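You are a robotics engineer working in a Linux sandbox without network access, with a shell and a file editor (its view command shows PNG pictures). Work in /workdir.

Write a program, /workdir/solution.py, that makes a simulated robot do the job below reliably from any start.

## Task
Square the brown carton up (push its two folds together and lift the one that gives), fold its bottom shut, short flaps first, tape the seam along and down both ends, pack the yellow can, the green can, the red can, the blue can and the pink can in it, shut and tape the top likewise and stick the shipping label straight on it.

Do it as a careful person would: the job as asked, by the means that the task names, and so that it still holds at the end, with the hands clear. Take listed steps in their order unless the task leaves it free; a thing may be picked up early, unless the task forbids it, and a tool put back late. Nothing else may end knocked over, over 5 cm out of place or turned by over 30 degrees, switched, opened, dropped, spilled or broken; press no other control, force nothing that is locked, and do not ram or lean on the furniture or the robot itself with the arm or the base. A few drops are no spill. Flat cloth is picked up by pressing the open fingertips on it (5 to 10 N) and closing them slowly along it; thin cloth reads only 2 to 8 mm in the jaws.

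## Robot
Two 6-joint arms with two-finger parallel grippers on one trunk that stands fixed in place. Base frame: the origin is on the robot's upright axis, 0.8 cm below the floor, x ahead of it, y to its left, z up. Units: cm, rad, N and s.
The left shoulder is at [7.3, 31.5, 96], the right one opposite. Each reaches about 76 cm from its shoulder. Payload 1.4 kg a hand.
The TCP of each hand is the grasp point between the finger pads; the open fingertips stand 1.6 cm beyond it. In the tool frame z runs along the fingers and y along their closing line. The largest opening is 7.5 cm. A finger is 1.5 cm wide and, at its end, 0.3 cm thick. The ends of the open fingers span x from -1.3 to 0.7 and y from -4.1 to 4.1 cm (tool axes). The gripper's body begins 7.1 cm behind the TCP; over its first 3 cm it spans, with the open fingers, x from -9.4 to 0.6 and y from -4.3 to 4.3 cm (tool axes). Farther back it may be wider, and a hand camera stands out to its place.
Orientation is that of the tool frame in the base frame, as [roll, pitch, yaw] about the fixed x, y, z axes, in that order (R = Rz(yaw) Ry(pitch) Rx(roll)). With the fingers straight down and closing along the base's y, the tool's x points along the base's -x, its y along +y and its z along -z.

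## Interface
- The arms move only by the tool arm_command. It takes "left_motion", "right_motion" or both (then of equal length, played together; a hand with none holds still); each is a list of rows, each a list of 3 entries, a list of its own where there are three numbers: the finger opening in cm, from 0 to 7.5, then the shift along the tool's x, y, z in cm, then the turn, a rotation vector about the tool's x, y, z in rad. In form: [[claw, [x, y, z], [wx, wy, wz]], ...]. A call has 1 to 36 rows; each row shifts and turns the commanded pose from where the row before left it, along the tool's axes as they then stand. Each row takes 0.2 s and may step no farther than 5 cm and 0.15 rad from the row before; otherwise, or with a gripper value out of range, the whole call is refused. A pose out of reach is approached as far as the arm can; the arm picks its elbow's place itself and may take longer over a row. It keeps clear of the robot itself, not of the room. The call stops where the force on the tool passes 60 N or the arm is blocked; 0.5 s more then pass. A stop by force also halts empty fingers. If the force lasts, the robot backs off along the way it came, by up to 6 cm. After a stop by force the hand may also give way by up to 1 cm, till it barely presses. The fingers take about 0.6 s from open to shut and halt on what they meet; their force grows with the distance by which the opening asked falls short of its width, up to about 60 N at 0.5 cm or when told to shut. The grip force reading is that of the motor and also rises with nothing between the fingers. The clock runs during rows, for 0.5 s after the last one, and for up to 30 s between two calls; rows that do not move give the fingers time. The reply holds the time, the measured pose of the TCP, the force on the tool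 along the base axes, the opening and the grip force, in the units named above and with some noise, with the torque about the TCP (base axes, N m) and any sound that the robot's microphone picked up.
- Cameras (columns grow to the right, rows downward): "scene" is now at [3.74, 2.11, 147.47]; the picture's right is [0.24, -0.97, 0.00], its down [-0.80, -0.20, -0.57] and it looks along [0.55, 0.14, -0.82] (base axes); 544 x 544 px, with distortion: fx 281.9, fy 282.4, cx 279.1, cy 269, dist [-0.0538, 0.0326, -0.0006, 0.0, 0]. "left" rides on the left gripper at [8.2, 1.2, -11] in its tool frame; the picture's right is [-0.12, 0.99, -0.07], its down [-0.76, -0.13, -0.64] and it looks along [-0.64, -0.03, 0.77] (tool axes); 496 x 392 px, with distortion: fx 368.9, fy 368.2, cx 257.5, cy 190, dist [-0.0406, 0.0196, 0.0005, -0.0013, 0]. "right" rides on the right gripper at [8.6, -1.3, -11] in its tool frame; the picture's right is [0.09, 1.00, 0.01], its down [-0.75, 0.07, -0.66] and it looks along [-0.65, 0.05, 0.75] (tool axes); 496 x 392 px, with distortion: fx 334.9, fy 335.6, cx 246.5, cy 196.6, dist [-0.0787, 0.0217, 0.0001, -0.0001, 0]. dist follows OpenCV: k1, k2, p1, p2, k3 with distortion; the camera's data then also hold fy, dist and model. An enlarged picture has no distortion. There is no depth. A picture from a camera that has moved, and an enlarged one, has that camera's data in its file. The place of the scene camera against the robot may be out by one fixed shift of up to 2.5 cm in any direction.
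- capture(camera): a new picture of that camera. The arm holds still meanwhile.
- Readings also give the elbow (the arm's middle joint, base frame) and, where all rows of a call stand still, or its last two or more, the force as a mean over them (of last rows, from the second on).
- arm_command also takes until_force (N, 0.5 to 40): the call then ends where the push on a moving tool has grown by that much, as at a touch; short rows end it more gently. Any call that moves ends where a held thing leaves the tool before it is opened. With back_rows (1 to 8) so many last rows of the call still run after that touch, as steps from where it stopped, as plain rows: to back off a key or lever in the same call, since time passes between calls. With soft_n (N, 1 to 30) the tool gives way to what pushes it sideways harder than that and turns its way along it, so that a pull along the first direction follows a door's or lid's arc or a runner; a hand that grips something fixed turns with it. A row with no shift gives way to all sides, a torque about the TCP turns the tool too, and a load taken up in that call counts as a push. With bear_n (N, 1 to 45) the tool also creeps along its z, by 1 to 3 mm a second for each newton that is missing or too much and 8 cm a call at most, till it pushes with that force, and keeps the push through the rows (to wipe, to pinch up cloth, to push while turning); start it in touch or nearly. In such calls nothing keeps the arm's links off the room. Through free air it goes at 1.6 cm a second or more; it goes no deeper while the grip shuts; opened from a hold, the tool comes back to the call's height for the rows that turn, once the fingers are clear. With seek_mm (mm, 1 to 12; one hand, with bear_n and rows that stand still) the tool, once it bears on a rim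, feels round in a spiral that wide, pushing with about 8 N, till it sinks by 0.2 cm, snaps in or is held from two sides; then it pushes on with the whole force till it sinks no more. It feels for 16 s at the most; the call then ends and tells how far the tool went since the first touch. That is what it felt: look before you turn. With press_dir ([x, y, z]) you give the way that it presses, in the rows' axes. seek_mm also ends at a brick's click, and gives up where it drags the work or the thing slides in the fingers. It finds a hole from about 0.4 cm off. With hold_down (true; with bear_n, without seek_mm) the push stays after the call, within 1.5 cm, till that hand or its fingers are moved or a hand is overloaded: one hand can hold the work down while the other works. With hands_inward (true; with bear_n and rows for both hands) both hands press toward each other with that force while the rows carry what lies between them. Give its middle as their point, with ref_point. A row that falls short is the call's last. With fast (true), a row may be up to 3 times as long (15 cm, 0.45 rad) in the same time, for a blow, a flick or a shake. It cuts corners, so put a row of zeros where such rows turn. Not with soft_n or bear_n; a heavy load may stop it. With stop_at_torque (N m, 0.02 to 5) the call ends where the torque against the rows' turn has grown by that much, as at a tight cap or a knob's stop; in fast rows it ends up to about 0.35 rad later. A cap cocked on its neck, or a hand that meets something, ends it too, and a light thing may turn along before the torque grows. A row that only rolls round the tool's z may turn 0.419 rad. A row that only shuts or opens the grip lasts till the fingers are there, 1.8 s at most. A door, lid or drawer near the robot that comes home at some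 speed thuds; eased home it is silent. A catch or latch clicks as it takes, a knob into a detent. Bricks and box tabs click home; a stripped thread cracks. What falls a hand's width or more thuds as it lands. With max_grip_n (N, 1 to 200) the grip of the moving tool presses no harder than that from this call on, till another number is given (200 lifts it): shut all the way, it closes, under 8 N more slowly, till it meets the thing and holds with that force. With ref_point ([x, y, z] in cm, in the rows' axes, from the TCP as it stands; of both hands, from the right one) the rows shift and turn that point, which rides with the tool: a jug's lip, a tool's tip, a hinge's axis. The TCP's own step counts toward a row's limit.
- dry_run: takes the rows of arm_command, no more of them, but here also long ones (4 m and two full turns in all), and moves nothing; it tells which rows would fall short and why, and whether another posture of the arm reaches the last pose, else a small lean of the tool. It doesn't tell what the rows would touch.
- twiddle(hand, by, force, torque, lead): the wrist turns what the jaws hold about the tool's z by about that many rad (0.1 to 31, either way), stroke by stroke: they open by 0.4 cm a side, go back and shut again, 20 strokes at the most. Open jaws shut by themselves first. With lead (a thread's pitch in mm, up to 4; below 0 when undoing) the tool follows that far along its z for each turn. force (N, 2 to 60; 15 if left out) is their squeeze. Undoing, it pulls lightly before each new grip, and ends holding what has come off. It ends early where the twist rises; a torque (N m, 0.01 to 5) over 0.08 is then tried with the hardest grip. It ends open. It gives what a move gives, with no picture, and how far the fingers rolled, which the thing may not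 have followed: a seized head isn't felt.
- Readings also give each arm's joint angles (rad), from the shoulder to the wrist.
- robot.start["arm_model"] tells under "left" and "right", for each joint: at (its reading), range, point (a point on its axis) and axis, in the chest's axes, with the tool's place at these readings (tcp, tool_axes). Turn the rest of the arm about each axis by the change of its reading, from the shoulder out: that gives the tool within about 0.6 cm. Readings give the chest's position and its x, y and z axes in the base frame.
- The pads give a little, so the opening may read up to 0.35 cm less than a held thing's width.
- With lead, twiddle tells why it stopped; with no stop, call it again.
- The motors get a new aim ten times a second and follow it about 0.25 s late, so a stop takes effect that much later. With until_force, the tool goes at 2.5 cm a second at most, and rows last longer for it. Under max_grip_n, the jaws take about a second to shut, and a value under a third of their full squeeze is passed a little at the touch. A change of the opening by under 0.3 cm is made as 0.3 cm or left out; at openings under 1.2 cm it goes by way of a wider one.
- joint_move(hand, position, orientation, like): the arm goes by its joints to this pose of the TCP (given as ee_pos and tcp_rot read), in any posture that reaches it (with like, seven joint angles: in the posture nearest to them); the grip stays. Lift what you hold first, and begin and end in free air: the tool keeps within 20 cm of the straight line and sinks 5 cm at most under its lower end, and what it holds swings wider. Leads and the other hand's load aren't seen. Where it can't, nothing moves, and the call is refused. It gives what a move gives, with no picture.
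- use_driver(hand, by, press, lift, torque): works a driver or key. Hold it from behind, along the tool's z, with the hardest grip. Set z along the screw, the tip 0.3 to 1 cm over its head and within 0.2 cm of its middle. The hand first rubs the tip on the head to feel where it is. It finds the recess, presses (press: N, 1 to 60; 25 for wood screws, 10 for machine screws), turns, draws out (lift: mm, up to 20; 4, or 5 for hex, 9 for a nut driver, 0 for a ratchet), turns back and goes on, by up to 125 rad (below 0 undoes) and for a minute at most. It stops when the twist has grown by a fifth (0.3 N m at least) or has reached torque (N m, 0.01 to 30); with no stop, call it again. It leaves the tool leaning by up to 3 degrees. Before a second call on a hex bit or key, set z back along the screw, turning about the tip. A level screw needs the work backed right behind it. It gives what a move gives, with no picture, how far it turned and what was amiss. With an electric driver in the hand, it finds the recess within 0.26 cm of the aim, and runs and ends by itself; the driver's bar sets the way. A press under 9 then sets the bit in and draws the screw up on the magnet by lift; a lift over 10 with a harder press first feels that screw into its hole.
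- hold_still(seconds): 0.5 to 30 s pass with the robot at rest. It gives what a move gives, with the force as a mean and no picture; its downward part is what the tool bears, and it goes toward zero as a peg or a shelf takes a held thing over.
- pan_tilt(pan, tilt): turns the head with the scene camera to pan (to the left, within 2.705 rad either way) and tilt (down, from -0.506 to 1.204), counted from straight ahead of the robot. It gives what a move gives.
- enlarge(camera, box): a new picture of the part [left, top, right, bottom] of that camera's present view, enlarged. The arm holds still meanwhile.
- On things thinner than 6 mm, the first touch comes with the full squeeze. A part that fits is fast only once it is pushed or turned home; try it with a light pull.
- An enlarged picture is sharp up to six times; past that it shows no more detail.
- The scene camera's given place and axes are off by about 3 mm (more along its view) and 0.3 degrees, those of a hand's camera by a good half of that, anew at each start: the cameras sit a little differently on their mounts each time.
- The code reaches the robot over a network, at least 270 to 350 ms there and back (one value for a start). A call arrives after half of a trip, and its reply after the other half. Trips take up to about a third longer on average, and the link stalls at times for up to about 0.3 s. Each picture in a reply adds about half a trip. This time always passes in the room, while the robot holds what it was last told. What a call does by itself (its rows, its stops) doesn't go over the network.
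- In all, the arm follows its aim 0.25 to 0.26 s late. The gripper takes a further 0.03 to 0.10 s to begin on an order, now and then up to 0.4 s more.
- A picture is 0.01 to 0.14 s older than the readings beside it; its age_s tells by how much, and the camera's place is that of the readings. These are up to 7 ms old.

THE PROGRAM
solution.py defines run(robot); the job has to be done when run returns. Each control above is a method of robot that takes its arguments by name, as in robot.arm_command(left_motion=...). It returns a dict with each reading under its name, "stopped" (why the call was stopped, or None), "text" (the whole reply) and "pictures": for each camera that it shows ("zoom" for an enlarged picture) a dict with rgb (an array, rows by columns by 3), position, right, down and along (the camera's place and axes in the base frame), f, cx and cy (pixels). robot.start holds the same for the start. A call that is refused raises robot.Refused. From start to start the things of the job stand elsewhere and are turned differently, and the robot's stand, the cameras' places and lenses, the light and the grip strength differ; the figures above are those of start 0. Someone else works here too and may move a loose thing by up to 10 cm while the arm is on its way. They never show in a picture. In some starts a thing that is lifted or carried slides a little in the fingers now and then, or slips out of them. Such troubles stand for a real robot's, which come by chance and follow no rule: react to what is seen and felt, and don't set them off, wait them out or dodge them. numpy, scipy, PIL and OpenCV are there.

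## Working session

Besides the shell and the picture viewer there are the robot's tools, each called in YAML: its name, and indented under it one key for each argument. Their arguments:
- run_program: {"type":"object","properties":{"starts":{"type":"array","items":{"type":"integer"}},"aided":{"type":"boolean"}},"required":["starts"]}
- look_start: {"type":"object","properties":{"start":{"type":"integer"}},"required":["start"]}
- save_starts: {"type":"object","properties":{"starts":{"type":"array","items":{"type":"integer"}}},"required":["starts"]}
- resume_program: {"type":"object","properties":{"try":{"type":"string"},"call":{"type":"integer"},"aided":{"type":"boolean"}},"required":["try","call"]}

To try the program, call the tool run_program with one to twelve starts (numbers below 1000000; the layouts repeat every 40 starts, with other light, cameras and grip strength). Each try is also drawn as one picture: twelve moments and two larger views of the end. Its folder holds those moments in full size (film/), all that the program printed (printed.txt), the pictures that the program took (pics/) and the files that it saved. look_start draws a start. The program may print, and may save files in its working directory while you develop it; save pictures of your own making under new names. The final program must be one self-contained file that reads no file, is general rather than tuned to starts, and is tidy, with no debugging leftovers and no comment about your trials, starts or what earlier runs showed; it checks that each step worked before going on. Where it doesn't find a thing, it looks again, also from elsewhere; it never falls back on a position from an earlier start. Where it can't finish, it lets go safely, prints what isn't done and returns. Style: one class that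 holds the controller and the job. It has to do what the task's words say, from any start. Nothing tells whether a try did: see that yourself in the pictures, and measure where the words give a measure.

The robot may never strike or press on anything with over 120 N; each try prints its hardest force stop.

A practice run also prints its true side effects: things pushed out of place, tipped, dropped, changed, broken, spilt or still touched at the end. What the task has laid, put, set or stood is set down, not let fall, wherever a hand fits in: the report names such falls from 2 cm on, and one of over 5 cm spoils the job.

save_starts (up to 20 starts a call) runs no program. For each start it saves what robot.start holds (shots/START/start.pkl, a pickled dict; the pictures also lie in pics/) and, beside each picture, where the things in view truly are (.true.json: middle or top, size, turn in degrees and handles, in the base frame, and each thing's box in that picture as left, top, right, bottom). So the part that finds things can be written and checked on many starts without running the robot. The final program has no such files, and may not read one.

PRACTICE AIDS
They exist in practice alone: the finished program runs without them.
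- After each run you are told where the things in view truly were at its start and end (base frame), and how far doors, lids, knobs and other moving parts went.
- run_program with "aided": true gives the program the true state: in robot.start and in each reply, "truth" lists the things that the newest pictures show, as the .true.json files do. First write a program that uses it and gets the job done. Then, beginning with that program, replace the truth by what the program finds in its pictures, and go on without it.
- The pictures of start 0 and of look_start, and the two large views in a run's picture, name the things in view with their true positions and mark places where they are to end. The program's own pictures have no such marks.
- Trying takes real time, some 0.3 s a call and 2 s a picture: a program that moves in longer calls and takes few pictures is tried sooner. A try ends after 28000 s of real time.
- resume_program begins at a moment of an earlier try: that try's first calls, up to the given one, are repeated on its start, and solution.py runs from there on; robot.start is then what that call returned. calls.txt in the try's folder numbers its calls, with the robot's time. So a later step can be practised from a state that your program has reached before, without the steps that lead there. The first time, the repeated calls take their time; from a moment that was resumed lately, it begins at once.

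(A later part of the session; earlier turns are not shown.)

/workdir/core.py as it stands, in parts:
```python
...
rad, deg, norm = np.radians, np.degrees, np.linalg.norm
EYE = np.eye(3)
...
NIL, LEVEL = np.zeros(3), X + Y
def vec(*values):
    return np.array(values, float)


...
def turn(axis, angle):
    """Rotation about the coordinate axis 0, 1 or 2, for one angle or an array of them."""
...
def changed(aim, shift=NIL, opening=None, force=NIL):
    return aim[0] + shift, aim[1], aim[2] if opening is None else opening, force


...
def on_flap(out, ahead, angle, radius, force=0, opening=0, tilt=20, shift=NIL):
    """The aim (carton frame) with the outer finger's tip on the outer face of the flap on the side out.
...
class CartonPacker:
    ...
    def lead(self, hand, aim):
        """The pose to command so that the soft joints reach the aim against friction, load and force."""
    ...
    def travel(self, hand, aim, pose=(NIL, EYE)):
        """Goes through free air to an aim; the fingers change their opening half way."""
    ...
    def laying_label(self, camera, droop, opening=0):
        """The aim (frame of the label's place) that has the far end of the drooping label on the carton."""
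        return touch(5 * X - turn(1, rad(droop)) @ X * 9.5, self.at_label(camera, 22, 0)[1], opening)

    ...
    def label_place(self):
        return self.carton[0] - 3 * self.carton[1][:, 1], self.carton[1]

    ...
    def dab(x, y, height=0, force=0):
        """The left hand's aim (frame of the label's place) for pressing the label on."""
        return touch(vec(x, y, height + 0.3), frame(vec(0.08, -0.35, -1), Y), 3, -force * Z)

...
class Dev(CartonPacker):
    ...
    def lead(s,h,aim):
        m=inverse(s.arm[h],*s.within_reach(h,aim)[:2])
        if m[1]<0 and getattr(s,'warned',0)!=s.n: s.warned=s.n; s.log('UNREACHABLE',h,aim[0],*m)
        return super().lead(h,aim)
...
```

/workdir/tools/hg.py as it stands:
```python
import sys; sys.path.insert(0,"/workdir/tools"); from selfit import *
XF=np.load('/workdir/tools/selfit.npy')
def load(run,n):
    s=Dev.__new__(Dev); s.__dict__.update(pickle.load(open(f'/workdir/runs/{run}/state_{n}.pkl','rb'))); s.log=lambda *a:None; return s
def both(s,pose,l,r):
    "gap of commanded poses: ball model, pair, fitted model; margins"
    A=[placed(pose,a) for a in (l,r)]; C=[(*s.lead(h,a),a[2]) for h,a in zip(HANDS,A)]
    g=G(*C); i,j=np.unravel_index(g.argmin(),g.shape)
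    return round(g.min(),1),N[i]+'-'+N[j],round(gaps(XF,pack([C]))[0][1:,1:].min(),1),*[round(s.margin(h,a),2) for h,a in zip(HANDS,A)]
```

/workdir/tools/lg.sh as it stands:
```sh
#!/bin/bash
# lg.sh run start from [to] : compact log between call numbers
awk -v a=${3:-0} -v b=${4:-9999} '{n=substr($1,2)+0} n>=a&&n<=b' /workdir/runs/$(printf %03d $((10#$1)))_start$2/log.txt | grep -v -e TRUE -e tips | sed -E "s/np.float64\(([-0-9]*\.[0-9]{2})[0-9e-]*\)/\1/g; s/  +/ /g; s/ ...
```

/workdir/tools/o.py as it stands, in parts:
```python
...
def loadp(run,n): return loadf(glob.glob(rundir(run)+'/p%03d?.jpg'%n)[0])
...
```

run_program:
  starts: [193,195,196,197,198,199,162,216,225,231]
  aided: true

```text
start 193: the program ran to its end; ended at 1241 s after 544 calls; force stops 0; side effects: none; picture: runs/101_start193/film.png
truly, at the start (base frame, cm): yellow can middle [26.6, 45.1, 77.7], turned -16.0 degrees; brown carton inside top [45.3, 12.4, 81.4], turned -111.0 degrees; green can middle [39.6, 33.6, 77.7], turned 152.0 degrees; red can middle [48.0, 32.0, 77.7], turned 156.0 degrees; blue can middle [57.6, 42.0, 77.7], turned -100.0 degrees; pink can middle [37.7, 45.1, 77.7], turned 143.0 degrees; shipping label middle [56.8, -28.3, 81.0], turned -70.0 degrees; brown carton back bottom flap middle [35.7, 0.0, 74.6], turned to 0.0 degrees (shut 90.0, open 0.0); brown carton back wall middle [44.4, -3.4, 74.6], turned to 178.0 degrees (shut 90.0, open 0.0); brown carton front bottom flap middle [41.2, 14.0, 73.7], turned to 0.0 degrees (shut 90.0, open 0.0); brown carton left bottom flap middle [42.6, 16.7, 74.4], turned to 0.0 degrees (shut 90.0, open 0.0); brown carton back top flap middle [53.2, -6.8, 74.6], turned to 0.0 degrees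 (shut 90.0, open 0.0); brown carton left wall middle [51.0, 13.4, 74.4], turned to 2.0 degrees (shut 90.0, open 0.0); red tape gun middle [37.1, -29.6, 76.4], turned -81.0 degrees; brown carton front top flap middle [58.7, 7.1, 73.7], turned to 0.0 degrees (shut 90.0, open 0.0); brown carton left top flap middle [59.4, 10.1, 74.4], turned to 0.0 degrees (shut 90.0, open 0.0)
truly, at the end (base frame, cm): brown carton middle [40.2, -7.3, 79.3], turned 168.0 degrees; yellow can middle [46.8, -3.5, 78.5], turned -128.0 degrees; green can middle [40.4, -2.6, 78.1], turned -21.0 degrees; red can middle [33.5, -1.0, 78.5], turned -146.0 degrees; blue can middle [45.9, 4.0, 78.4], turned -21.0 degrees; pink can middle [38.1, 5.0, 78.5], turned -20.0 degrees; shipping label middle [40.3, -2.6, 85.1], turned -101.0 degrees; red tape gun middle [37.2, -29.7, 76.4], turned -82.0 degrees
truly, parts that move: brown carton back bottom flap turns from 90 (shut) to 0 (open) degrees: 0 at the start, -12.6 to 90.5 on the way, 90 at the end; brown carton back wall turns from 90 (shut) to 0 (open) degrees: 178 at the start, 45 to 178 on the way, 92.6 at the end; brown carton front bottom flap turns from 90 (shut) to 0 (open) degrees: 0 at the start, -12.6 to 90.5 on the way, 90 at the end; brown carton left bottom flap turns from 90 (shut) to 0 (open) degrees: 0 at the start, -0.4 to 161.6 on the way, 89.7 at the end; brown carton back top flap turns from 90 (shut) to 0 (open) degrees: 0 at the start, -13.5 to 90.3 on the way, 90.2 at the end; brown carton left wall turns from 90 (shut) to 0 (open) degrees: 2 at the start, 2 to 135 on the way, 87.4 at the end; brown carton front top flap turns from 90 (shut) to 0 (open) degrees: 0 at the start, -13.4 to 90.3 on the way, 90.2 at the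 end; brown carton left top flap turns from 90 (shut) to 0 (open) degrees: 0 at the start, -0.8 to 102.2 on the way, 89.9 at the end
Trying again: the yellow can slipped out of the hand.
The carton is packed, taped and labelled.

start 195: the program ran to its end; ended at 1138 s after 518 calls; force stops 0; side effects: none; picture: runs/101_start195/film.png
truly, at the start (base frame, cm): brown carton middle [40.1, 9.3, 74.4], turned -67.0 degrees; yellow can middle [50.4, 24.6, 78.5], turned 20.0 degrees; brown carton inside top [35.6, 7.3, 82.1], turned -67.0 degrees; green can middle [47.6, 34.3, 78.5], turned 143.0 degrees; red can middle [61.3, 34.0, 78.5], turned 95.0 degrees; blue can middle [40.8, 38.1, 78.5], turned 172.0 degrees; pink can middle [51.1, 44.8, 78.5], turned -153.0 degrees; shipping label middle [59.1, -46.2, 81.7], turned -87.0 degrees; brown carton front bottom flap middle [31.5, 5.6, 74.4], turned to 0.0 degrees (shut 90.0, open 0.0); brown carton left bottom flap middle [30.7, 8.5, 75.0], turned to 0.0 degrees (shut 90.0, open 0.0); brown carton back bottom flap middle [37.4, -8.2, 75.3], turned to 0.0 degrees (shut 90.0, open 0.0); brown carton left wall middle [39.0, 12.0, 75.0], turned to 2.0 degrees (shut 90.0, open 0.0); brown carton back wall middle [46.0, -4.5, 75.3], turned to 178.0 degrees (shut 90.0, open 0.0); brown carton left top flap middle [47.2, 15.6, 75.0], turned to 0.0 degrees (shut 90.0, open 0.0); brown carton front top flap middle [48.8, 12.9, 74.4], turned to 0.0 degrees (shut 90.0, open 0.0); brown carton back top flap middle [54.6, -0.9, 75.3], turned to 0.0 degrees (shut 90.0, open 0.0)
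truly, at the end (base frame, cm): brown carton middle [41.2, -7.9, 80.0], turned 167.0 degrees; yellow can middle [48.0, -5.0, 79.2], turned 30.0 degrees; green can middle [41.1, -3.4, 78.9], turned -147.0 degrees; red can middle [34.2, -3.3, 79.2], turned -97.0 degrees; blue can middle [46.9, 2.5, 79.2], turned 49.0 degrees; pink can middle [39.3, 4.8, 79.2], turned 105.0 degrees; shipping label middle [41.4, -3.3, 85.8], turned -101.0 degrees; red tape gun middle [44.1, -44.8, 77.1], turned -90.0 degrees; label feeder middle [61.7, -46.1, 78.0], turned -87.0 degrees
truly, parts that move: brown carton front bottom flap turns from 90 (shut) to 0 (open) degrees: 0 at the start, -13.8 to 90.5 on the way, 90 at the end; brown carton left bottom flap turns from 90 (shut) to 0 (open) degrees: 0 at the start, -0.9 to 161.4 on the way, 89.7 at the end; brown carton back bottom flap turns from 90 (shut) to 0 (open) degrees: 0 at the start, -12.2 to 90.5 on the way, 90 at the end; brown carton left wall turns from 90 (shut) to 0 (open) degrees: 2 at the start, 2 to 135 on the way, 87.4 at the end; brown carton back wall turns from 90 (shut) to 0 (open) degrees: 178 at the start, 45 to 178 on the way, 92.6 at the end; brown carton left top flap turns from 90 (shut) to 0 (open) degrees: 0 at the start, -1.1 to 100.9 on the way, 89.9 at the end; brown carton front top flap turns from 90 (shut) to 0 (open) degrees: 0 at the start, -12.8 to 90.3 on the way, 90.2 at the end; brown carton back top flap turns from 90 (shut) to 0 (open) degrees: 0 at the start, -13.4 to 90.3 on the way, 90.2 at the end
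The carton is packed, taped and labelled.

start 196: the program ran to its end; ended at 1149 s after 525 calls; force stops 0; side effects: none; picture: runs/101_start196/film.png
truly, at the start (base frame, cm): brown carton middle [40.1, 2.5, 73.3], turned -102.0 degrees; yellow can middle [60.1, 0.9, 77.3], turned -137.0 degrees; brown carton inside top [35.3, 3.6, 81.0], turned -102.0 degrees; green can middle [62.1, 16.2, 77.3], turned 105.0 degrees; red can middle [27.7, 32.4, 77.3], turned -5.0 degrees; blue can middle [44.2, 21.0, 77.3], turned 87.0 degrees; pink can middle [54.8, 25.1, 77.3], turned -163.0 degrees; shipping label middle [51.8, -31.5, 80.7], turned -103.0 degrees; red tape gun middle [37.3, -43.7, 76.1], turned -79.0 degrees; brown carton left bottom flap middle [32.0, 7.3, 74.0], turned to 0.0 degrees (shut 90.0, open 0.0); brown carton front bottom flap middle [31.0, 4.5, 73.3], turned to 0.0 degrees (shut 90.0, open 0.0); brown carton left wall middle [40.8, 5.5, 74.0], turned to 2.0 degrees (shut 90.0, open 0.0); brown carton left top flap middle [49.6, 3.6, 74.0], turned to 0.0 degrees (shut 90.0, open 0.0); label feeder middle [54.4, -32.0, 76.9], turned -103.0 degrees; brown carton front top flap middle [49.3, 0.6, 73.3], turned to 0.0 degrees (shut 90.0, open 0.0); brown carton right wall middle [36.4, -15.1, 73.6], turned to 2.0 degrees (shut 90.0, open 0.0)
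truly, at the end (base frame, cm): brown carton middle [40.7, -7.5, 78.9], turned 170.0 degrees; yellow can middle [47.0, -3.5, 78.0], turned -116.0 degrees; green can middle [40.6, -2.4, 77.6], turned -70.0 degrees; red can middle [33.9, -1.3, 78.0], turned -128.0 degrees; blue can middle [45.8, 3.3, 78.0], turned -43.0 degrees; pink can middle [38.2, 4.7, 78.0], turned 125.0 degrees; shipping label middle [40.6, -2.9, 84.7], turned -100.0 degrees; red tape gun middle [36.3, -43.9, 76.1], turned -80.0 degrees; label feeder middle [54.4, -32.0, 76.9], turned -103.0 degrees
truly, parts that move: brown carton left bottom flap turns from 90 (shut) to 0 (open) degrees: 0 at the start, -0.6 to 161.3 on the way, 89.7 at the end; brown carton front bottom flap turns from 90 (shut) to 0 (open) degrees: 0 at the start, -12.8 to 90.5 on the way, 90 at the end; brown carton left wall turns from 90 (shut) to 0 (open) degrees: 2 at the start, 2 to 135 on the way, 87.4 at the end; brown carton left top flap turns from 90 (shut) to 0 (open) degrees: 0 at the start, -1 to 104.1 on the way, 89.9 at the end; brown carton front top flap turns from 90 (shut) to 0 (open) degrees: 0 at the start, -13.2 to 90.3 on the way, 90.2 at the end; brown carton right wall turns from 90 (shut) to 0 (open) degrees: 2 at the start, 2 to 135 on the way, 87.4 at the end; brown carton right bottom flap turns from 90 (shut) to 0 (open) degrees: -0 at the start, -7.5 to 160.9 on the way, 89.7 at the end; brown carton right top flap turns from 90 (shut) to 0 (open) degrees: -0 at the start, -0 to 104 on the way, 89.9 at the end
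The carton is packed, taped and labelled.

start 197: the program ran to its end; ended at 1150 s after 533 calls; force stops 0; side effects: none; picture: runs/101_start197/film.png
truly, at the start (base frame, cm): brown carton middle [48.6, 14.2, 74.5], turned -75.0 degrees; yellow can middle [42.2, 32.5, 78.6], turned 170.0 degrees; brown carton inside top [43.8, 13.0, 82.2], turned -75.0 degrees; green can middle [47.3, 44.3, 78.6], turned -36.0 degrees; red can middle [55.8, 44.3, 78.6], turned -98.0 degrees; blue can middle [57.2, 35.6, 78.6], turned 27.0 degrees; pink can middle [67.5, 47.8, 78.6], turned -74.0 degrees; brown carton back bottom flap middle [43.3, -2.6, 75.4], turned to 0.0 degrees (shut 90.0, open 0.0); brown carton front bottom flap middle [39.5, 11.9, 74.5], turned to 0.0 degrees (shut 90.0, open 0.0); brown carton left bottom flap middle [39.1, 14.9, 75.1], turned to 0.0 degrees (shut 90.0, open 0.0); brown carton right bottom flap middle [44.4, -5.4, 74.7], turned to -0.0 degrees (shut 90.0, open 0.0); brown carton back wall middle [52.3, -0.3, 75.4], turned to 178.0 degrees (shut 90.0, open 0.0); brown carton left wall middle [47.8, 17.2, 75.1], turned to 2.0 degrees (shut 90.0, open 0.0); brown carton left top flap middle [56.5, 19.4, 75.1], turned to 0.0 degrees (shut 90.0, open 0.0); brown carton back top flap middle [61.4, 2.1, 75.4], turned to 0.0 degrees (shut 90.0, open 0.0); brown carton front top flap middle [57.7, 16.6, 74.5], turned to 0.0 degrees (shut 90.0, open 0.0)
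truly, at the end (base frame, cm): brown carton middle [41.8, -7.3, 80.0], turned 167.0 degrees; yellow can middle [48.3, -4.1, 79.3], turned -141.0 degrees; green can middle [41.8, -3.3, 78.9], turned 116.0 degrees; red can middle [35.3, -1.2, 79.3], turned -129.0 degrees; blue can middle [47.2, 3.5, 79.3], turned -26.0 degrees; pink can middle [39.7, 5.2, 79.3], turned -136.0 degrees; shipping label middle [42.4, -2.7, 85.8], turned -103.0 degrees; red tape gun middle [46.4, -33.7, 77.2], turned -65.0 degrees
truly, parts that move: brown carton back bottom flap turns from 90 (shut) to 0 (open) degrees: 0 at the start, -13.4 to 90.4 on the way, 90 at the end; brown carton front bottom flap turns from 90 (shut) to 0 (open) degrees: 0 at the start, -12.8 to 90.5 on the way, 90 at the end; brown carton left bottom flap turns from 90 (shut) to 0 (open) degrees: 0 at the start, -1 to 160.8 on the way, 89.7 at the end; brown carton right bottom flap turns from 90 (shut) to 0 (open) degrees: -0 at the start, -7 to 160.2 on the way, 89.7 at the end; brown carton back wall turns from 90 (shut) to 0 (open) degrees: 178 at the start, 45 to 178 on the way, 92.6 at the end; brown carton left wall turns from 90 (shut) to 0 (open) degrees: 2 at the start, 2 to 135 on the way, 87.4 at the end; brown carton left top flap turns from 90 (shut) to 0 (open) degrees: 0 at the start, -1.2 to 100.6 on the way, 89.9 at the end; brown carton back top flap turns from 90 (shut) to 0 (open) degrees: 0 at the start, -13.9 to 90.3 on the way, 90.2 at the end
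The carton is packed, taped and labelled.

start 198: the program ran to its end; ended at 826 s after 449 calls; force stops 0; side effects: yellow can was let fall 4 cm into its place; picture: runs/101_start198/film.png
truly, at the start (base frame, cm): brown carton middle [42.6, 4.3, 74.9], turned -87.0 degrees; yellow can middle [58.5, 36.0, 78.8], turned -33.0 degrees; brown carton inside top [37.7, 4.1, 82.5], turned -87.0 degrees; green can middle [43.1, 31.4, 78.8], turned 50.0 degrees; red can middle [30.8, 17.3, 78.8], turned -137.0 degrees; blue can middle [47.8, 19.1, 78.8], turned -32.0 degrees; pink can middle [60.8, 24.2, 78.8], turned -108.0 degrees; shipping label middle [56.7, -40.6, 82.2], turned -87.0 degrees; brown carton front bottom flap middle [33.3, 3.9, 74.9], turned to 0.0 degrees (shut 90.0, open 0.0); brown carton back bottom flap middle [34.0, -11.1, 75.8], turned to 0.0 degrees (shut 90.0, open 0.0); brown carton left bottom flap middle [33.5, 6.9, 75.5], turned to 0.0 degrees (shut 90.0, open 0.0); brown carton back wall middle [43.3, -10.7, 75.8], turned to 178.0 degrees (shut 90.0, open 0.0); brown carton left wall middle [42.5, 7.3, 75.5], turned to 2.0 degrees (shut 90.0, open 0.0); brown carton left top flap middle [51.5, 7.7, 75.5], turned to 0.0 degrees (shut 90.0, open 0.0); brown carton front top flap middle [52.0, 4.7, 74.9], turned to 0.0 degrees (shut 90.0, open 0.0); brown carton back top flap middle [52.7, -10.2, 75.8], turned to 0.0 degrees (shut 90.0, open 0.0)
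truly, at the end (base frame, cm): brown carton middle [35.7, 1.4, 80.4], turned 162.0 degrees; yellow can middle [64.6, 36.1, 77.2], turned -88.0 degrees; brown carton inside top [38.1, 8.7, 75.5], turned 162.0 degrees; green can middle [37.2, 37.9, 78.8], turned 20.0 degrees; red can middle [29.4, 46.0, 78.8], turned -107.0 degrees; blue can middle [47.4, 41.9, 78.8], turned -82.0 degrees; pink can middle [60.8, 24.2, 78.8], turned -108.0 degrees; shipping label middle [56.7, -40.6, 82.2], turned -87.0 degrees; red tape gun middle [40.1, -50.7, 77.6], turned -81.0 degrees; brown carton back top flap middle [39.9, 16.3, 89.8], turned to -0.2 degrees (shut 90.0, open 0.0); label feeder middle [59.3, -40.5, 78.4], turned -87.0 degrees; brown carton right top flap middle [27.7, 12.1, 89.4], turned to 0.5 degrees (shut 90.0, open 0.0)
truly, parts that move: brown carton front bottom flap turns from 90 (shut) to 0 (open) degrees: 0 at the start, -12.7 to 90.5 on the way, 90.4 at the end; brown carton back bottom flap turns from 90 (shut) to 0 (open) degrees: 0 at the start, -14.9 to 90.5 on the way, 90.4 at the end; brown carton left bottom flap turns from 90 (shut) to 0 (open) degrees: 0 at the start, 0 to 161.5 on the way, 92.4 at the end; brown carton back wall turns from 90 (shut) to 0 (open) degrees: 178 at the start, 45 to 178 on the way, 92.6 at the end; brown carton left wall turns from 90 (shut) to 0 (open) degrees: 2 at the start, 2 to 135 on the way, 87.4 at the end; brown carton left top flap turns from 90 (shut) to 0 (open) degrees: 0 at the start, -0.3 to 0 on the way, -0.3 at the end; brown carton front top flap turns from 90 (shut) to 0 (open) degrees: 0 at the start, -0.7 to 2.6 on the way, 1.3 at the end; brown carton back top flap turns from 90 (shut) to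 0 (open) degrees: 0 at the start, -1 to 2.2 on the way, -0.2 at the end
Trying again: the yellow can slipped out of the hand.
Trying again: the yellow can could not be gripped.
Trying again: the yellow can could not be gripped.
Stopped: the yellow can could not be gripped. Not done: packing the cans, folding the top shut, taping the top, putting the tape gun back, sticking the label on.

start 199: the program ran to its end; ended at 1162 s after 522 calls; force stops 0; side effects: none; picture: runs/101_start199/film.png
truly, at the start (base frame, cm): brown carton middle [44.7, 2.7, 75.1], turned -66.0 degrees; yellow can middle [32.7, 22.7, 79.1], turned 169.0 degrees; brown carton inside top [40.1, 0.6, 82.8], turned -66.0 degrees; green can middle [42.1, 19.6, 79.1], turned 51.0 degrees; red can middle [29.1, 38.9, 79.1], turned 107.0 degrees; blue can middle [49.7, 36.4, 79.1], turned -140.0 degrees; pink can middle [60.4, 22.8, 79.1], turned -105.0 degrees; brown carton left bottom flap middle [35.2, 1.7, 75.7], turned to 0.0 degrees (shut 90.0, open 0.0); brown carton front bottom flap middle [36.1, -1.2, 75.1], turned to 0.0 degrees (shut 90.0, open 0.0); brown carton back bottom flap middle [42.3, -14.8, 76.0], turned to 0.0 degrees (shut 90.0, open 0.0); brown carton left wall middle [43.4, 5.4, 75.7], turned to 2.0 degrees (shut 90.0, open 0.0); brown carton back wall middle [50.9, -10.9, 76.0], turned to 178.0 degrees (shut 90.0, open 0.0); brown carton left top flap middle [51.6, 9.2, 75.7], turned to 0.0 degrees (shut 90.0, open 0.0); brown carton front top flap middle [53.2, 6.6, 75.1], turned to 0.0 degrees (shut 90.0, open 0.0); brown carton back top flap middle [59.4, -7.1, 76.0], turned to 0.0 degrees (shut 90.0, open 0.0)
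truly, at the end (base frame, cm): brown carton middle [46.2, -3.4, 80.6], turned -164.0 degrees; yellow can middle [50.0, 2.8, 79.8], turned 137.0 degrees; green can middle [44.1, 0.9, 79.5], turned -63.0 degrees; red can middle [37.8, -0.8, 79.8], turned -149.0 degrees; blue can middle [45.9, 8.6, 79.8], turned -114.0 degrees; pink can middle [38.4, 6.4, 79.8], turned -150.0 degrees; shipping label middle [44.5, 0.9, 86.4], turned -75.0 degrees; red tape gun middle [41.0, -44.8, 77.8], turned -78.0 degrees; label feeder middle [60.6, -45.7, 78.7], turned -79.0 degrees
truly, parts that move: brown carton left bottom flap turns from 90 (shut) to 0 (open) degrees: 0 at the start, -0.4 to 161.7 on the way, 89.7 at the end; brown carton front bottom flap turns from 90 (shut) to 0 (open) degrees: 0 at the start, -13.1 to 90.5 on the way, 90 at the end; brown carton back bottom flap turns from 90 (shut) to 0 (open) degrees: 0 at the start, -12.7 to 90.5 on the way, 90 at the end; brown carton left wall turns from 90 (shut) to 0 (open) degrees: 2 at the start, 2 to 135 on the way, 87.4 at the end; brown carton back wall turns from 90 (shut) to 0 (open) degrees: 178 at the start, 45 to 178 on the way, 92.6 at the end; brown carton left top flap turns from 90 (shut) to 0 (open) degrees: 0 at the start, -1.3 to 101.9 on the way, 89.9 at the end; brown carton front top flap turns from 90 (shut) to 0 (open) degrees: 0 at the start, -13.4 to 90.5 on the way, 90.2 at the end; brown carton back top flap turns from 90 (shut) to 0 (open) degrees: 0 at the start, -13.1 to 90.3 on the way, 90.2 at the end
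The carton is packed, taped and labelled.

start 162: the program ran to its end; ended at 176 s after 106 calls; force stops 0; side effects: none; picture: runs/101_start162/film.png
truly, at the start (base frame, cm): yellow can middle [35.3, 9.0, 77.7], turned 56.0 degrees; brown carton inside top [27.5, -16.1, 81.4], turned -131.0 degrees; green can middle [48.3, 4.4, 77.7], turned -50.0 degrees; red can middle [57.8, 0.1, 77.7], turned -101.0 degrees; blue can middle [59.4, -13.3, 77.7], turned 35.0 degrees; pink can middle [47.8, -27.7, 77.7], turned -63.0 degrees; shipping label middle [10.2, -61.4, 81.1], turned -131.0 degrees; brown carton back wall middle [21.3, -30.6, 74.7], turned to 178.0 degrees (shut 90.0, open 0.0); brown carton back top flap middle [28.4, -36.8, 74.7], turned to 0.0 degrees (shut 90.0, open 0.0); brown carton left wall middle [33.2, -17.1, 74.4], turned to 2.0 degrees (shut 90.0, open 0.0); brown carton front top flap middle [38.3, -25.5, 73.8], turned to 0.0 degrees (shut 90.0, open 0.0); brown carton left top flap middle [40.0, -23.0, 74.4], turned to 0.0 degrees (shut 90.0, open 0.0); brown carton back bottom flap middle [14.3, -24.4, 74.7], turned to 0.0 degrees (shut 90.0, open 0.0); brown carton front bottom flap middle [24.2, -13.1, 73.8], turned to 0.0 degrees (shut 90.0, open 0.0); brown carton left bottom flap middle [26.5, -11.1, 74.4], turned to 0.0 degrees (shut 90.0, open 0.0); leaflet middle [54.5, -47.2, 86.8], turned -131.0 degrees
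truly, at the end (base frame, cm): brown carton middle [31.2, -19.3, 73.8], turned -131.0 degrees; yellow can middle [35.3, 9.0, 77.7], turned 56.0 degrees; brown carton inside top [27.5, -16.1, 81.4], turned -131.0 degrees; green can middle [48.3, 4.4, 77.7], turned -50.0 degrees; red can middle [57.8, 0.1, 77.7], turned -101.0 degrees; blue can middle [59.4, -13.3, 77.7], turned 35.0 degrees; pink can middle [47.8, -27.7, 77.7], turned -63.0 degrees; shipping label middle [10.2, -61.4, 81.1], turned -131.0 degrees; brown carton back top flap middle [28.4, -36.8, 74.7], turned to 0.0 degrees (shut 90.0, open 0.0); leaflet middle [54.5, -47.2, 86.8], turned -131.0 degrees; label feeder middle [12.1, -63.1, 77.3], turned -131.0 degrees; brown carton back wall middle [21.3, -30.6, 74.7], turned to 178.0 degrees (shut 90.0, open 0.0); brown carton front top flap middle [38.3, -25.5, 73.8], turned to 0.0 degrees (shut 90.0, open 0.0); red tape gun middle [-0.8, -47.2, 76.5], turned -129.0 degrees; brown carton left top flap middle [40.0, -23.0, 74.4], turned to 0.0 degrees (shut 90.0, open 0.0); brown carton back bottom flap middle [14.3, -24.4, 74.7], turned to 0.0 degrees (shut 90.0, open 0.0)
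truly, parts that move: brown carton back wall turns from 90 (shut) to 0 (open) degrees: 178 at the start, 178 to 178 on the way, 178 at the end; brown carton back top flap turns from 90 (shut) to 0 (open) degrees: 0 at the start, 0 to 0 on the way, 0 at the end; brown carton left wall turns from 90 (shut) to 0 (open) degrees: 2 at the start, 2 to 2 on the way, 2 at the end; brown carton front top flap turns from 90 (shut) to 0 (open) degrees: 0 at the start, 0 to 0 on the way, 0 at the end; brown carton left top flap turns from 90 (shut) to 0 (open) degrees: 0 at the start, 0 to 0 on the way, 0 at the end; brown carton back bottom flap turns from 90 (shut) to 0 (open) degrees: 0 at the start, 0 to 0 on the way, 0 at the end; brown carton front bottom flap turns from 90 (shut) to 0 (open) degrees: 0 at the start, 0 to 0 on the way, 0 at the end; brown carton left bottom flap turns from 90 (shut) to 0 (open) degrees: 0 at the start, 0 to 0 on the way, 0 at the end
Stopped: the tape gun is not to be seen. Not done: finding the things, squaring the carton up, folding its bottom shut, taping the bottom, turning the carton over, packing the cans, folding the top shut, taping the top, putting the tape gun back, sticking the label on.

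start 216: the program ran to its end; ended at 1078 s after 527 calls; force stops 0; side effects: none; picture: runs/101_start216/film.png
truly, at the start (base frame, cm): yellow can middle [31.2, 44.3, 79.1], turned 76.0 degrees; brown carton inside top [45.0, 18.4, 82.7], turned -84.0 degrees; green can middle [47.8, 35.2, 79.1], turned 11.0 degrees; red can middle [67.5, 46.1, 79.1], turned 113.0 degrees; blue can middle [65.7, 28.0, 79.1], turned -128.0 degrees; pink can middle [44.9, 42.0, 79.1], turned 171.0 degrees; brown carton back bottom flap middle [42.2, 3.0, 75.9], turned to 0.0 degrees (shut 90.0, open 0.0); brown carton front bottom flap middle [40.6, 17.9, 75.0], turned to 0.0 degrees (shut 90.0, open 0.0); brown carton back wall middle [51.5, 4.0, 75.9], turned to 178.0 degrees (shut 90.0, open 0.0); brown carton left bottom flap middle [40.6, 20.9, 75.7], turned to 0.0 degrees (shut 90.0, open 0.0); brown carton left wall middle [49.6, 21.9, 75.7], turned to 2.0 degrees (shut 90.0, open 0.0); brown carton back top flap middle [60.9, 5.0, 75.9], turned to 0.0 degrees (shut 90.0, open 0.0); red tape gun middle [49.7, -25.0, 77.7], turned -112.0 degrees; brown carton front top flap middle [59.2, 19.9, 75.0], turned to 0.0 degrees (shut 90.0, open 0.0); brown carton left top flap middle [58.5, 22.9, 75.7], turned to 0.0 degrees (shut 90.0, open 0.0)
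truly, at the end (base frame, cm): brown carton middle [42.9, -2.8, 80.6], turned -177.0 degrees; yellow can middle [48.5, 1.9, 79.8], turned 111.0 degrees; brown carton inside top [42.4, 4.9, 75.6], turned -177.0 degrees; green can middle [41.9, 1.2, 79.4], turned 84.0 degrees; red can middle [34.8, 0.7, 79.8], turned -53.0 degrees; blue can middle [45.3, 9.3, 79.8], turned -14.0 degrees; pink can middle [37.8, 8.5, 79.8], turned 115.0 degrees; shipping label middle [66.8, -25.0, 82.4], turned -84.0 degrees; red tape gun middle [49.3, -31.1, 77.7], turned -80.0 degrees; brown carton back top flap middle [41.4, 12.6, 90.0], turned to -1.3 degrees (shut 90.0, open 0.0)
truly, parts that move: brown carton back bottom flap turns from 90 (shut) to 0 (open) degrees: 0 at the start, -13.7 to 90.5 on the way, 90.2 at the end; brown carton front bottom flap turns from 90 (shut) to 0 (open) degrees: 0 at the start, -11.5 to 90.5 on the way, 90.1 at the end; brown carton back wall turns from 90 (shut) to 0 (open) degrees: 178 at the start, 45 to 178 on the way, 92.6 at the end; brown carton left bottom flap turns from 90 (shut) to 0 (open) degrees: 0 at the start, -0.4 to 161.6 on the way, 89.8 at the end; brown carton left wall turns from 90 (shut) to 0 (open) degrees: 2 at the start, 2 to 135 on the way, 87.4 at the end; brown carton back top flap turns from 90 (shut) to 0 (open) degrees: 0 at the start, -13 to 1.5 on the way, -1.3 at the end; brown carton front top flap turns from 90 (shut) to 0 (open) degrees: 0 at the start, -13.7 to 1.9 on the way, -1.2 at the end; brown carton left top flap turns from 90 (shut) to 0 (open) degrees: 0 at the start, -0.9 to 0.2 on the way, -0.9 at the end
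Trying again: the fingers miss the folds.
Trying again: the fingers miss the folds.
Trying again: a move failed: out of reach.
Trying again: a move failed: out of reach.
Stopped: a move failed: out of reach. Not done: folding the top shut, taping the top, putting the tape gun back, sticking the label on.

start 225: the program ran to its end; ended at 1047 s after 531 calls; force stops 0; side effects: order sour was dropped, not set down; pink can was let fall 8 cm into its place; picture: runs/101_start225/film.png
truly, at the start (base frame, cm): brown carton middle [46.6, 5.3, 73.5], turned -68.0 degrees; yellow can middle [53.5, 24.7, 77.7], turned -34.0 degrees; brown carton inside top [42.0, 3.4, 81.1], turned -68.0 degrees; green can middle [40.3, 43.1, 77.7], turned 46.0 degrees; red can middle [77.4, 32.1, 77.7], turned -118.0 degrees; blue can middle [44.0, 27.2, 77.7], turned -77.0 degrees; pink can middle [61.6, 39.0, 77.7], turned -135.0 degrees; brown carton left bottom flap middle [37.1, 4.7, 74.1], turned to 0.0 degrees (shut 90.0, open 0.0); brown carton front bottom flap middle [37.9, 1.7, 73.5], turned to 0.0 degrees (shut 90.0, open 0.0); brown carton back bottom flap middle [43.6, -12.1, 74.4], turned to 0.0 degrees (shut 90.0, open 0.0); brown carton left wall middle [45.4, 8.1, 74.1], turned to 2.0 degrees (shut 90.0, open 0.0); brown carton back wall middle [52.3, -8.6, 74.4], turned to 178.0 degrees (shut 90.0, open 0.0); brown carton left top flap middle [53.7, 11.5, 74.1], turned to 0.0 degrees (shut 90.0, open 0.0); brown carton front top flap middle [55.2, 8.9, 73.5], turned to 0.0 degrees (shut 90.0, open 0.0); brown carton back top flap middle [60.9, -5.0, 74.4], turned to 0.0 degrees (shut 90.0, open 0.0); red tape gun middle [41.8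, -35.1, 76.2], turned -93.0 degrees
truly, at the end (base frame, cm): brown carton middle [38.3, 1.6, 79.0], turned 162.0 degrees; yellow can middle [45.8, 4.7, 78.5], turned 29.0 degrees; green can middle [39.2, 6.4, 78.1], turned -113.0 degrees; red can middle [32.2, 8.4, 78.5], turned -98.0 degrees; blue can middle [44.5, 11.6, 78.4], turned -82.0 degrees; pink can middle [56.8, 40.7, 76.1], turned 120.0 degrees; shipping label middle [57.3, -39.6, 80.8], turned -110.0 degrees; red tape gun middle [41.4, -34.9, 76.2], turned -91.0 degrees; brown carton back top flap middle [42.4, 16.4, 88.4], turned to -0.2 degrees (shut 90.0, open 0.0); label feeder middle [59.7, -40.5, 77.0], turned -110.0 degrees; brown carton right top flap middle [30.1, 12.3, 88.0], turned to -0.2 degrees (shut 90.0, open 0.0)
truly, parts that move: brown carton left bottom flap turns from 90 (shut) to 0 (open) degrees: 0 at the start, -0.1 to 160.8 on the way, 89.9 at the end; brown carton front bottom flap turns from 90 (shut) to 0 (open) degrees: 0 at the start, -13.2 to 90.5 on the way, 90.2 at the end; brown carton back bottom flap turns from 90 (shut) to 0 (open) degrees: 0 at the start, -13.5 to 90.4 on the way, 90.3 at the end; brown carton left wall turns from 90 (shut) to 0 (open) degrees: 2 at the start, 2 to 135 on the way, 87.4 at the end; brown carton back wall turns from 90 (shut) to 0 (open) degrees: 178 at the start, 45 to 178 on the way, 92.6 at the end; brown carton left top flap turns from 90 (shut) to 0 (open) degrees: 0 at the start, -1.1 to 1.6 on the way, -1.1 at the end; brown carton front top flap turns from 90 (shut) to 0 (open) degrees: 0 at the start, -1.8 to 1.5 on the way, 1 at the end; brown carton back top flap turns from 90 (shut) to 0 (open) degrees: 0 at the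 start, -1.2 to 1 on the way, -0.2 at the end
Trying again: the fingers miss the folds.
Trying again: the pink can slipped out of the hand.
Trying again: the pink can could not be gripped.
Trying again: the pink can could not be gripped.
Stopped: the pink can could not be gripped. Not done: packing the cans, folding the top shut, taping the top, putting the tape gun back, sticking the label on.

start 231: the program ran to its end; ended at 1222 s after 564 calls; force stops 0; side effects: none; picture: runs/101_start231/film.png
truly, at the start (base frame, cm): yellow can middle [33.8, 54.2, 77.6], turned 41.0 degrees; brown carton inside top [44.8, 8.4, 80.9], turned -107.0 degrees; green can middle [44.7, 25.8, 77.6], turned -41.0 degrees; red can middle [50.9, 36.0, 77.6], turned -129.0 degrees; blue can middle [61.6, 32.4, 77.6], turned 142.0 degrees; pink can middle [33.0, 37.6, 77.6], turned -6.0 degrees; shipping label middle [55.7, -29.6, 80.5], turned -70.0 degrees; brown carton back bottom flap middle [36.1, -4.6, 74.1], turned to 0.0 degrees (shut 90.0, open 0.0); brown carton back wall middle [45.0, -7.4, 74.1], turned to 178.0 degrees (shut 90.0, open 0.0); brown carton front bottom flap middle [40.6, 9.7, 73.2], turned to 0.0 degrees (shut 90.0, open 0.0); brown carton left bottom flap middle [41.8, 12.5, 73.8], turned to 0.0 degrees (shut 90.0, open 0.0); brown carton left wall middle [50.4, 9.8, 73.8], turned to 2.0 degrees (shut 90.0, open 0.0); brown carton back top flap middle [54.0, -10.2, 74.1], turned to 0.0 degrees (shut 90.0, open 0.0); brown carton front top flap middle [58.5, 4.1, 73.2], turned to 0.0 degrees (shut 90.0, open 0.0); brown carton left top flap middle [59.0, 7.1, 73.8], turned to 0.0 degrees (shut 90.0, open 0.0); red tape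 gun middle [33.0, -36.1, 75.9], turned -49.0 degrees
truly, at the end (base frame, cm): brown carton middle [47.9, 3.9, 78.8], turned -156.0 degrees; yellow can middle [51.1, 10.4, 78.3], turned 88.0 degrees; green can middle [45.7, 7.1, 78.0], turned -145.0 degrees; red can middle [39.2, 4.3, 78.3], turned -71.0 degrees; pink can middle [39.1, 11.6, 78.3], turned -89.0 degrees; shipping label middle [45.7, 7.8, 84.5], turned -65.0 degrees; red tape gun middle [35.5, -36.6, 75.9], turned -55.0 degrees; brown carton back wall middle [41.1, 17.7, 78.8], turned to 92.6 degrees (shut 90.0, open 0.0); brown carton back top flap middle [42.7, 14.2, 84.3], turned to 90.2 degrees (shut 90.0, open 0.0); label feeder middle [58.1, -28.7, 76.8], turned -70.0 degrees
truly, parts that move: brown carton back bottom flap turns from 90 (shut) to 0 (open) degrees: 0 at the start, -13.9 to 90.4 on the way, 90 at the end; brown carton back wall turns from 90 (shut) to 0 (open) degrees: 178 at the start, 45 to 178 on the way, 92.6 at the end; brown carton front bottom flap turns from 90 (shut) to 0 (open) degrees: 0 at the start, -11.8 to 90.4 on the way, 90 at the end; brown carton left bottom flap turns from 90 (shut) to 0 (open) degrees: 0 at the start, -0.3 to 161.7 on the way, 89.7 at the end; brown carton left wall turns from 90 (shut) to 0 (open) degrees: 2 at the start, 2 to 135 on the way, 87.4 at the end; brown carton back top flap turns from 90 (shut) to 0 (open) degrees: 0 at the start, -12.9 to 90.3 on the way, 90.2 at the end; brown carton front top flap turns from 90 (shut) to 0 (open) degrees: 0 at the start, -13 to 90.5 on the way, 90.2 at the end; brown carton left top flap turns from 90 (shut) to 0 (open) degrees: 0 at the start, -1.1 to 96.6 on the way, 89.9 at the end
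Trying again: a move failed: out of reach.
Trying again: the label could not be taken.
Stopped: the right arm does not reach. Not done: sticking the label on.
```

```bash
cd /workdir; sed -n 45,54p src/shapes.py; for r in 198 225; do grep -n "TROUBLE\|POINT pack" runs/101_start$r/log.txt | tail -8 | head -4; done; W=130 tools/lg.sh 101 216 | grep -B4 "miss the folds\|out of reach" | grep -v "^--" | head -24;  W=250 tools/lg.sh 101 231 | grep -A12 "CP lay_label" | grep "TEXT\|plan\|TROUBLE" | head -4
```

```text
                          corners((middle, np.c_[half, along, normal], vec(1, reach / 2, BOARD / 2))), 'card'))
    return laid(pose, [side[1:] for side in sorted(sides, key=lambda side: side[0])])


def can_shape(top, axis, radius, height, colour, eye):
    rings = CAN_RINGS * vec(radius, -height)
    parts = [(drum(*rings[k:k + 2]), colour if k % 2 else None) for k in range(len(rings) - 1)]
    return laid((top, frame(axis, X + 0.1 * Z)), parts[::1 if axis @ (eye - top) > -height / 2 else -1])


146:[316] CHECKPOINT pack_can yellow t 645.2
150:[321] TROUBLE the yellow can slipped out of the hand
160:[336] CHECKPOINT pack_can yellow t 671.1
191:[363] TROUBLE the yellow can could not be gripped
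188:[398] CHECKPOINT pack_can pink t 820.4
194:[411] TROUBLE the pink can slipped out of the hand
205:[425] CHECKPOINT pack_can pink t 865.6
214:[449] TROUBLE the pink can could not be gripped
[135] see carton [44.1 11.7 74.8 -79 2 0 0 0 0] 0.97 T lw2
[136] expect a hand does not get down to its fold [-0.1 0.2 0.5] [-0.2 0 0.7]
[136] level 74.91 {'left': -0.09, 'right': 0.09}
[139] seated | l [41.9 19.7 75.4] lag [-0.3 -2.3 0.6] F [0 1 2] w 0.0 | r [47.4 -9.4 77.7] lag [-1.4 3.7 1.5] F [0 -1 1] w 0.0
[139] expect the fingers miss the folds [-0.3 -2.3 0.6] [-1.4 3.7 1.5]
[140] TROUBLE the fingers miss the folds
[171] see carton [44.3 18.3 74.9 -83 2 0 0 0 0] 0.97 T lw2
[172] expect a hand does not get down to its fold [-0.1 -0 0.4] [-0.4 -0.2 0.5]
[172] level 74.89 {'left': -0.05, 'right': 0.05}
[175] seated | l [42.7 26.2 75.6] lag [-0.3 -2.6 0.7] F [0 0 0] w 0.0 | r [45.5 -3.5 77.5] lag [-1.8 3.3 1.2] F [1 -2 2] w 0.0
[175] expect the fingers miss the folds [-0.3 -2.6 0.7] [-1.8 3.3 1.2]
[176] TROUBLE the fingers miss the folds
[198] see carton [44.3 11.6 74.9 -84 2 0 0 0 0] 0.97 T lw2
[199] expect a hand does not get down to its fold [-0.2 0.1 0.4] [-0.4 -0.2 0.5]
[199] level 74.88 {'left': -0.06, 'right': 0.06}
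[202] seated | l [43 21.8 74.9] lag [-0.1 -0.2 0.1] F [1 -8 -3] w 0.0 | r [47 -13.4 75.9] lag [-0.1 0.1 -0.1] F [-1 8 0] w 0.0
[202] expect the fingers miss the folds [-0.1 -0.2 0.1] [-0.1 0.1 -0.1]
[446] short [0.1 0.1 -0] [0.1 -0.2 -0]
[448] see carton [41 5 86.3 5 91 0 0 0 0] 0.93 T 
[451] see carton [41 4.8 86.3 4 91 0 0 0 0] 0.84 T lw87
[458] CP splayed t 938.8
[460] TEXT right hand out of reach, approached as far as the arm can: row 14 (row 14: the arm would meet the other arm; short by 0
[461] TROUBLE a move failed: out of reach
[464] TEXT right hand out of reach, approached as far as the arm can: row 2 (row 2: the arm would meet the other arm; short by 1.0
[488] plan [41.56 0.33 84.85] -17.99 -1 30
[503] TEXT right hand out of reach, approached as far as the arm can: row 1 (row 1: the arm would meet the other arm; short by 0.8 cm and 0.017 rad)
[504] TROUBLE a move failed: out of reach
[507] TEXT right hand out of reach, approached as far as the arm can: row 1 (row 1: the arm would meet the other arm; short by 0.5 cm and 0.0 rad)
```

```bash
cd /workdir && cat > /tmp/a.py <<'EOF'
import sys; sys.path.insert(0,"/workdir/tools"); from hg import *; from o import *
s=load('101_start216',458)
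near=lambda a,r:on_flap(-X, 0.45 * Y, a, r, 0, 4, 25)
far=lambda a,r:on_flap(X, -0.3 * Y, a, r, 0, 4, np.clip(a / 5, 0, 12) - r)
def play(paths):
    (h,p),=paths.items(); o=[]
    for a in p:
        s.lead(h,a); o.append(both(s,(NIL,EYE),s.aim['left'],s.aim['right'])[:3])
    print(h,[(i+1,*x) for i,x in enumerate(o) if x[0]<3.5])
s.play=play
s.travel('left',far(-12,9.5),s.carton); s.travel('right',near(-12,9.5),s.carton)
for x in (39,41,41.5):
  for y in (3,5,7):
    print(x,y,[both(s,(vec(x,y,86.3),turn(2,rad(w))),far(-12,9.5),near(-12,9.5))[:3] for w in (0,3,6)])
c=loadp('101_start231',499) if glob.glob('/workdir/runs/101_start231/p499*') else None
s=load('101_start231',488); pl=s.label_place()
for w in (-18,-13,22):
    pl=(pl[0],turn(2,rad(w)))
    print(w,[both(s,pl,s.dab(3,0,0,9),changed(s.laying_label(c,8,1.5),0.7*Z))[:3] for c in (-1,1)])
EOF
python3 /tmp/a.py | sed "s/np.float64//g; s/array//g; s/['()]//g"; grep -n "^50[0-3]\b" runs/101_start231/calls.txt | cut -c1-100
```

```text
left []
right []
39 3 [5.0, f4-wristm, 8.5, 6.5, f4-wristm, 9.0, 7.6, f9-wristm, 9.5]
39 5 [3.7, elbow-wristm, 8.5, 5.9, elbow-wristm, 8.8, 7.1, f4-wristm, 9.2]
39 7 [2.7, elbow-wristm, 8.5, 4.9, elbow-wristm, 8.6, 6.2, elbow-wristm, 8.9]
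41 3 [4.5, f4-wristm, 7.1, 6.0, f4-wristm, 8.2, 6.9, f9-wristm, 8.8]
41 5 [3.3, f4-wristm, 7.7, 5.0, f4-wristm, 8.1, 6.1, f4-wristm, 8.6]
41 7 [2.4, elbow-wristm, 7.7, 4.4, f4-wristm, 7.9, 5.6, f4-wristm, 8.4]
41.5 3 [4.5, f4-wristm, 6.8, 5.9, f9-wristm, 7.9, 6.8, f9-wristm, 8.6]
41.5 5 [3.2, f4-wristm, 7.4, 5.0, f4-wristm, 7.9, 6.1, f4-wristm, 8.5]
41.5 7 [2.4, f4-wristm, 7.6, 4.2, f4-wristm, 7.8, 5.4, f4-wristm, 8.2]
500:500 1085.3 s arm_command
501:501 1088.8 s arm_command
502:502 1090.4 s arm_command
503:503 1093.7 s arm_commandTraceback (most recent call last):
  File "/tmp/a.py", line 16, in <module>
    s=load('101_start231',488); pl=s.label_place()
  File "/workdir/tools/hg.py", line 4, in load
    s=Dev.__new__(Dev); s.__dict__.update(pickle.load(open(f'/workdir/runs/{run}/state_{n}.pkl','rb'))); s.log=lambda *a:None; return s
                                                      ~~~~^^^^^^^^^^^^^^^^^^^^^^^^^^^^^^^^^^^^^^^^^^^
FileNotFoundError: [Errno 2] No such file or directory: '/workdir/runs/101_start231/state_488.pkl'
```

```bash
cd /workdir && grep -h "^\[460\]\|^\[464\]" runs/101_start216/log.txt | cut -c1-420; sed -n '459,461p' runs/101_start216/calls.txt | cut -c1-200; grep -n "POINT lay_label" runs/101_start231/log.txt | head -1; cat > /tmp/a.py <<'EOF'
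import sys; sys.path.insert(0,"/workdir/tools"); from hg import *; from o import *
s=load('101_start216',458)
near=lambda a,r:on_flap(-X, 0.45 * Y, a, r, 0, 4, 25)
far=lambda a,r:on_flap(X, -0.3 * Y, a, r, 0, 4, np.clip(a / 5, 0, 12) - r)
def play(paths):
    (h,p),=paths.items(); o=[]
    for a in p:
        s.lead(h,a); o.append((*both(s,(NIL,EYE),s.aim['left'],s.aim['right'])[:2],))
    print(h,len(p),o[8:18],s.posture[h])
s.play=play
s.travel('left',far(-12,9.5),s.carton); s.travel('right',near(-12,9.5),s.carton)
EOF
python3 /tmp/a.py | sed "s/np.float64//g; s/array//g; s/['()]//g"; sed -n 119,135p src/00_head.py
```

```text
[460] TEXT right hand out of reach, approached as far as the arm can: row 14 (row 14: the arm would meet the other arm; short by 0.8 cm and 0.087 rad)
[464] TEXT right hand out of reach, approached as far as the arm can: row 2 (row 2: the arm would meet the other arm; short by 1.0 cm and 0.0 rad)
459 942.4 s arm_command
460 946.2 s arm_command
461 947.2 s joint_move
244:[485] CHECKPOINT lay_label  t 1043.2
left 13 [8.3, f14-wristm, 8.1, f14-wristm, 8.0, f14-wristm, 8.0, f14-wristm, 8.0, f14-wristm] [ 0.5   0.89  0.63  1.33  1.4  -1.  ]
right 17 [6.3, elbow-b2, 5.8, elbow-b2, 5.5, elbow-b2, 5.3, elbow-b2, 5.2, f4-b2, 4.7, f4-b2, 4.5, elbow-b2, 4.9, f4-wristm, 4.8, f4-wristm] [ 1.07  0.12  1.84  0.61  1.66 -0.69]
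def hand_balls(opening):
    """Balls (x, y, z, radius) in the tool frame that cover the gripper and its camera."""
    w = opening / 2
    half = np.array([(-0.3, w + 0.1, 0.8, 0.9), (-1, w + 0.2, -1.5, 1.5), (-1.8, w + 0.4, -4.3, 2.3),
                     (-5, w + 0.6, -6, 2), (-1.7, 2, -9, 2.9), (-7, 2, -9, 2.9)])
    middle = [(-4.4, 0, -13, 3.5), (-4.4, 0, -17, 4.5), (8.6, 0, -11.7, 2.5), (3.5, 0, -11.5, 1.6)]
    return np.vstack([middle, half, half * vec(1, -1, 1, 1)])


def arm_balls(arm, postures, balls):
    """Middles and radii of balls that cover the arm and the given balls on its tool."""
    _, (elbow, fore), (_, wrist), (neck, _), (p, tool) = links(arm, postures)
    arm = [elbow, neck + wrist @ vec(-6.7, 0, 0)] + [elbow + fore @ vec(-6, 0, z) for z in (4, 9, 14, 19, 24.5)]
    on_tool = p[:, None] + np.einsum('nij,kj->nki', tool, balls[:, :3])
    return np.hstack([np.stack(arm, 1), on_tool]), np.r_[5, 4.7, 4, 3.5, 3.5, 3.5, 4.5, balls[:, 3]]
```

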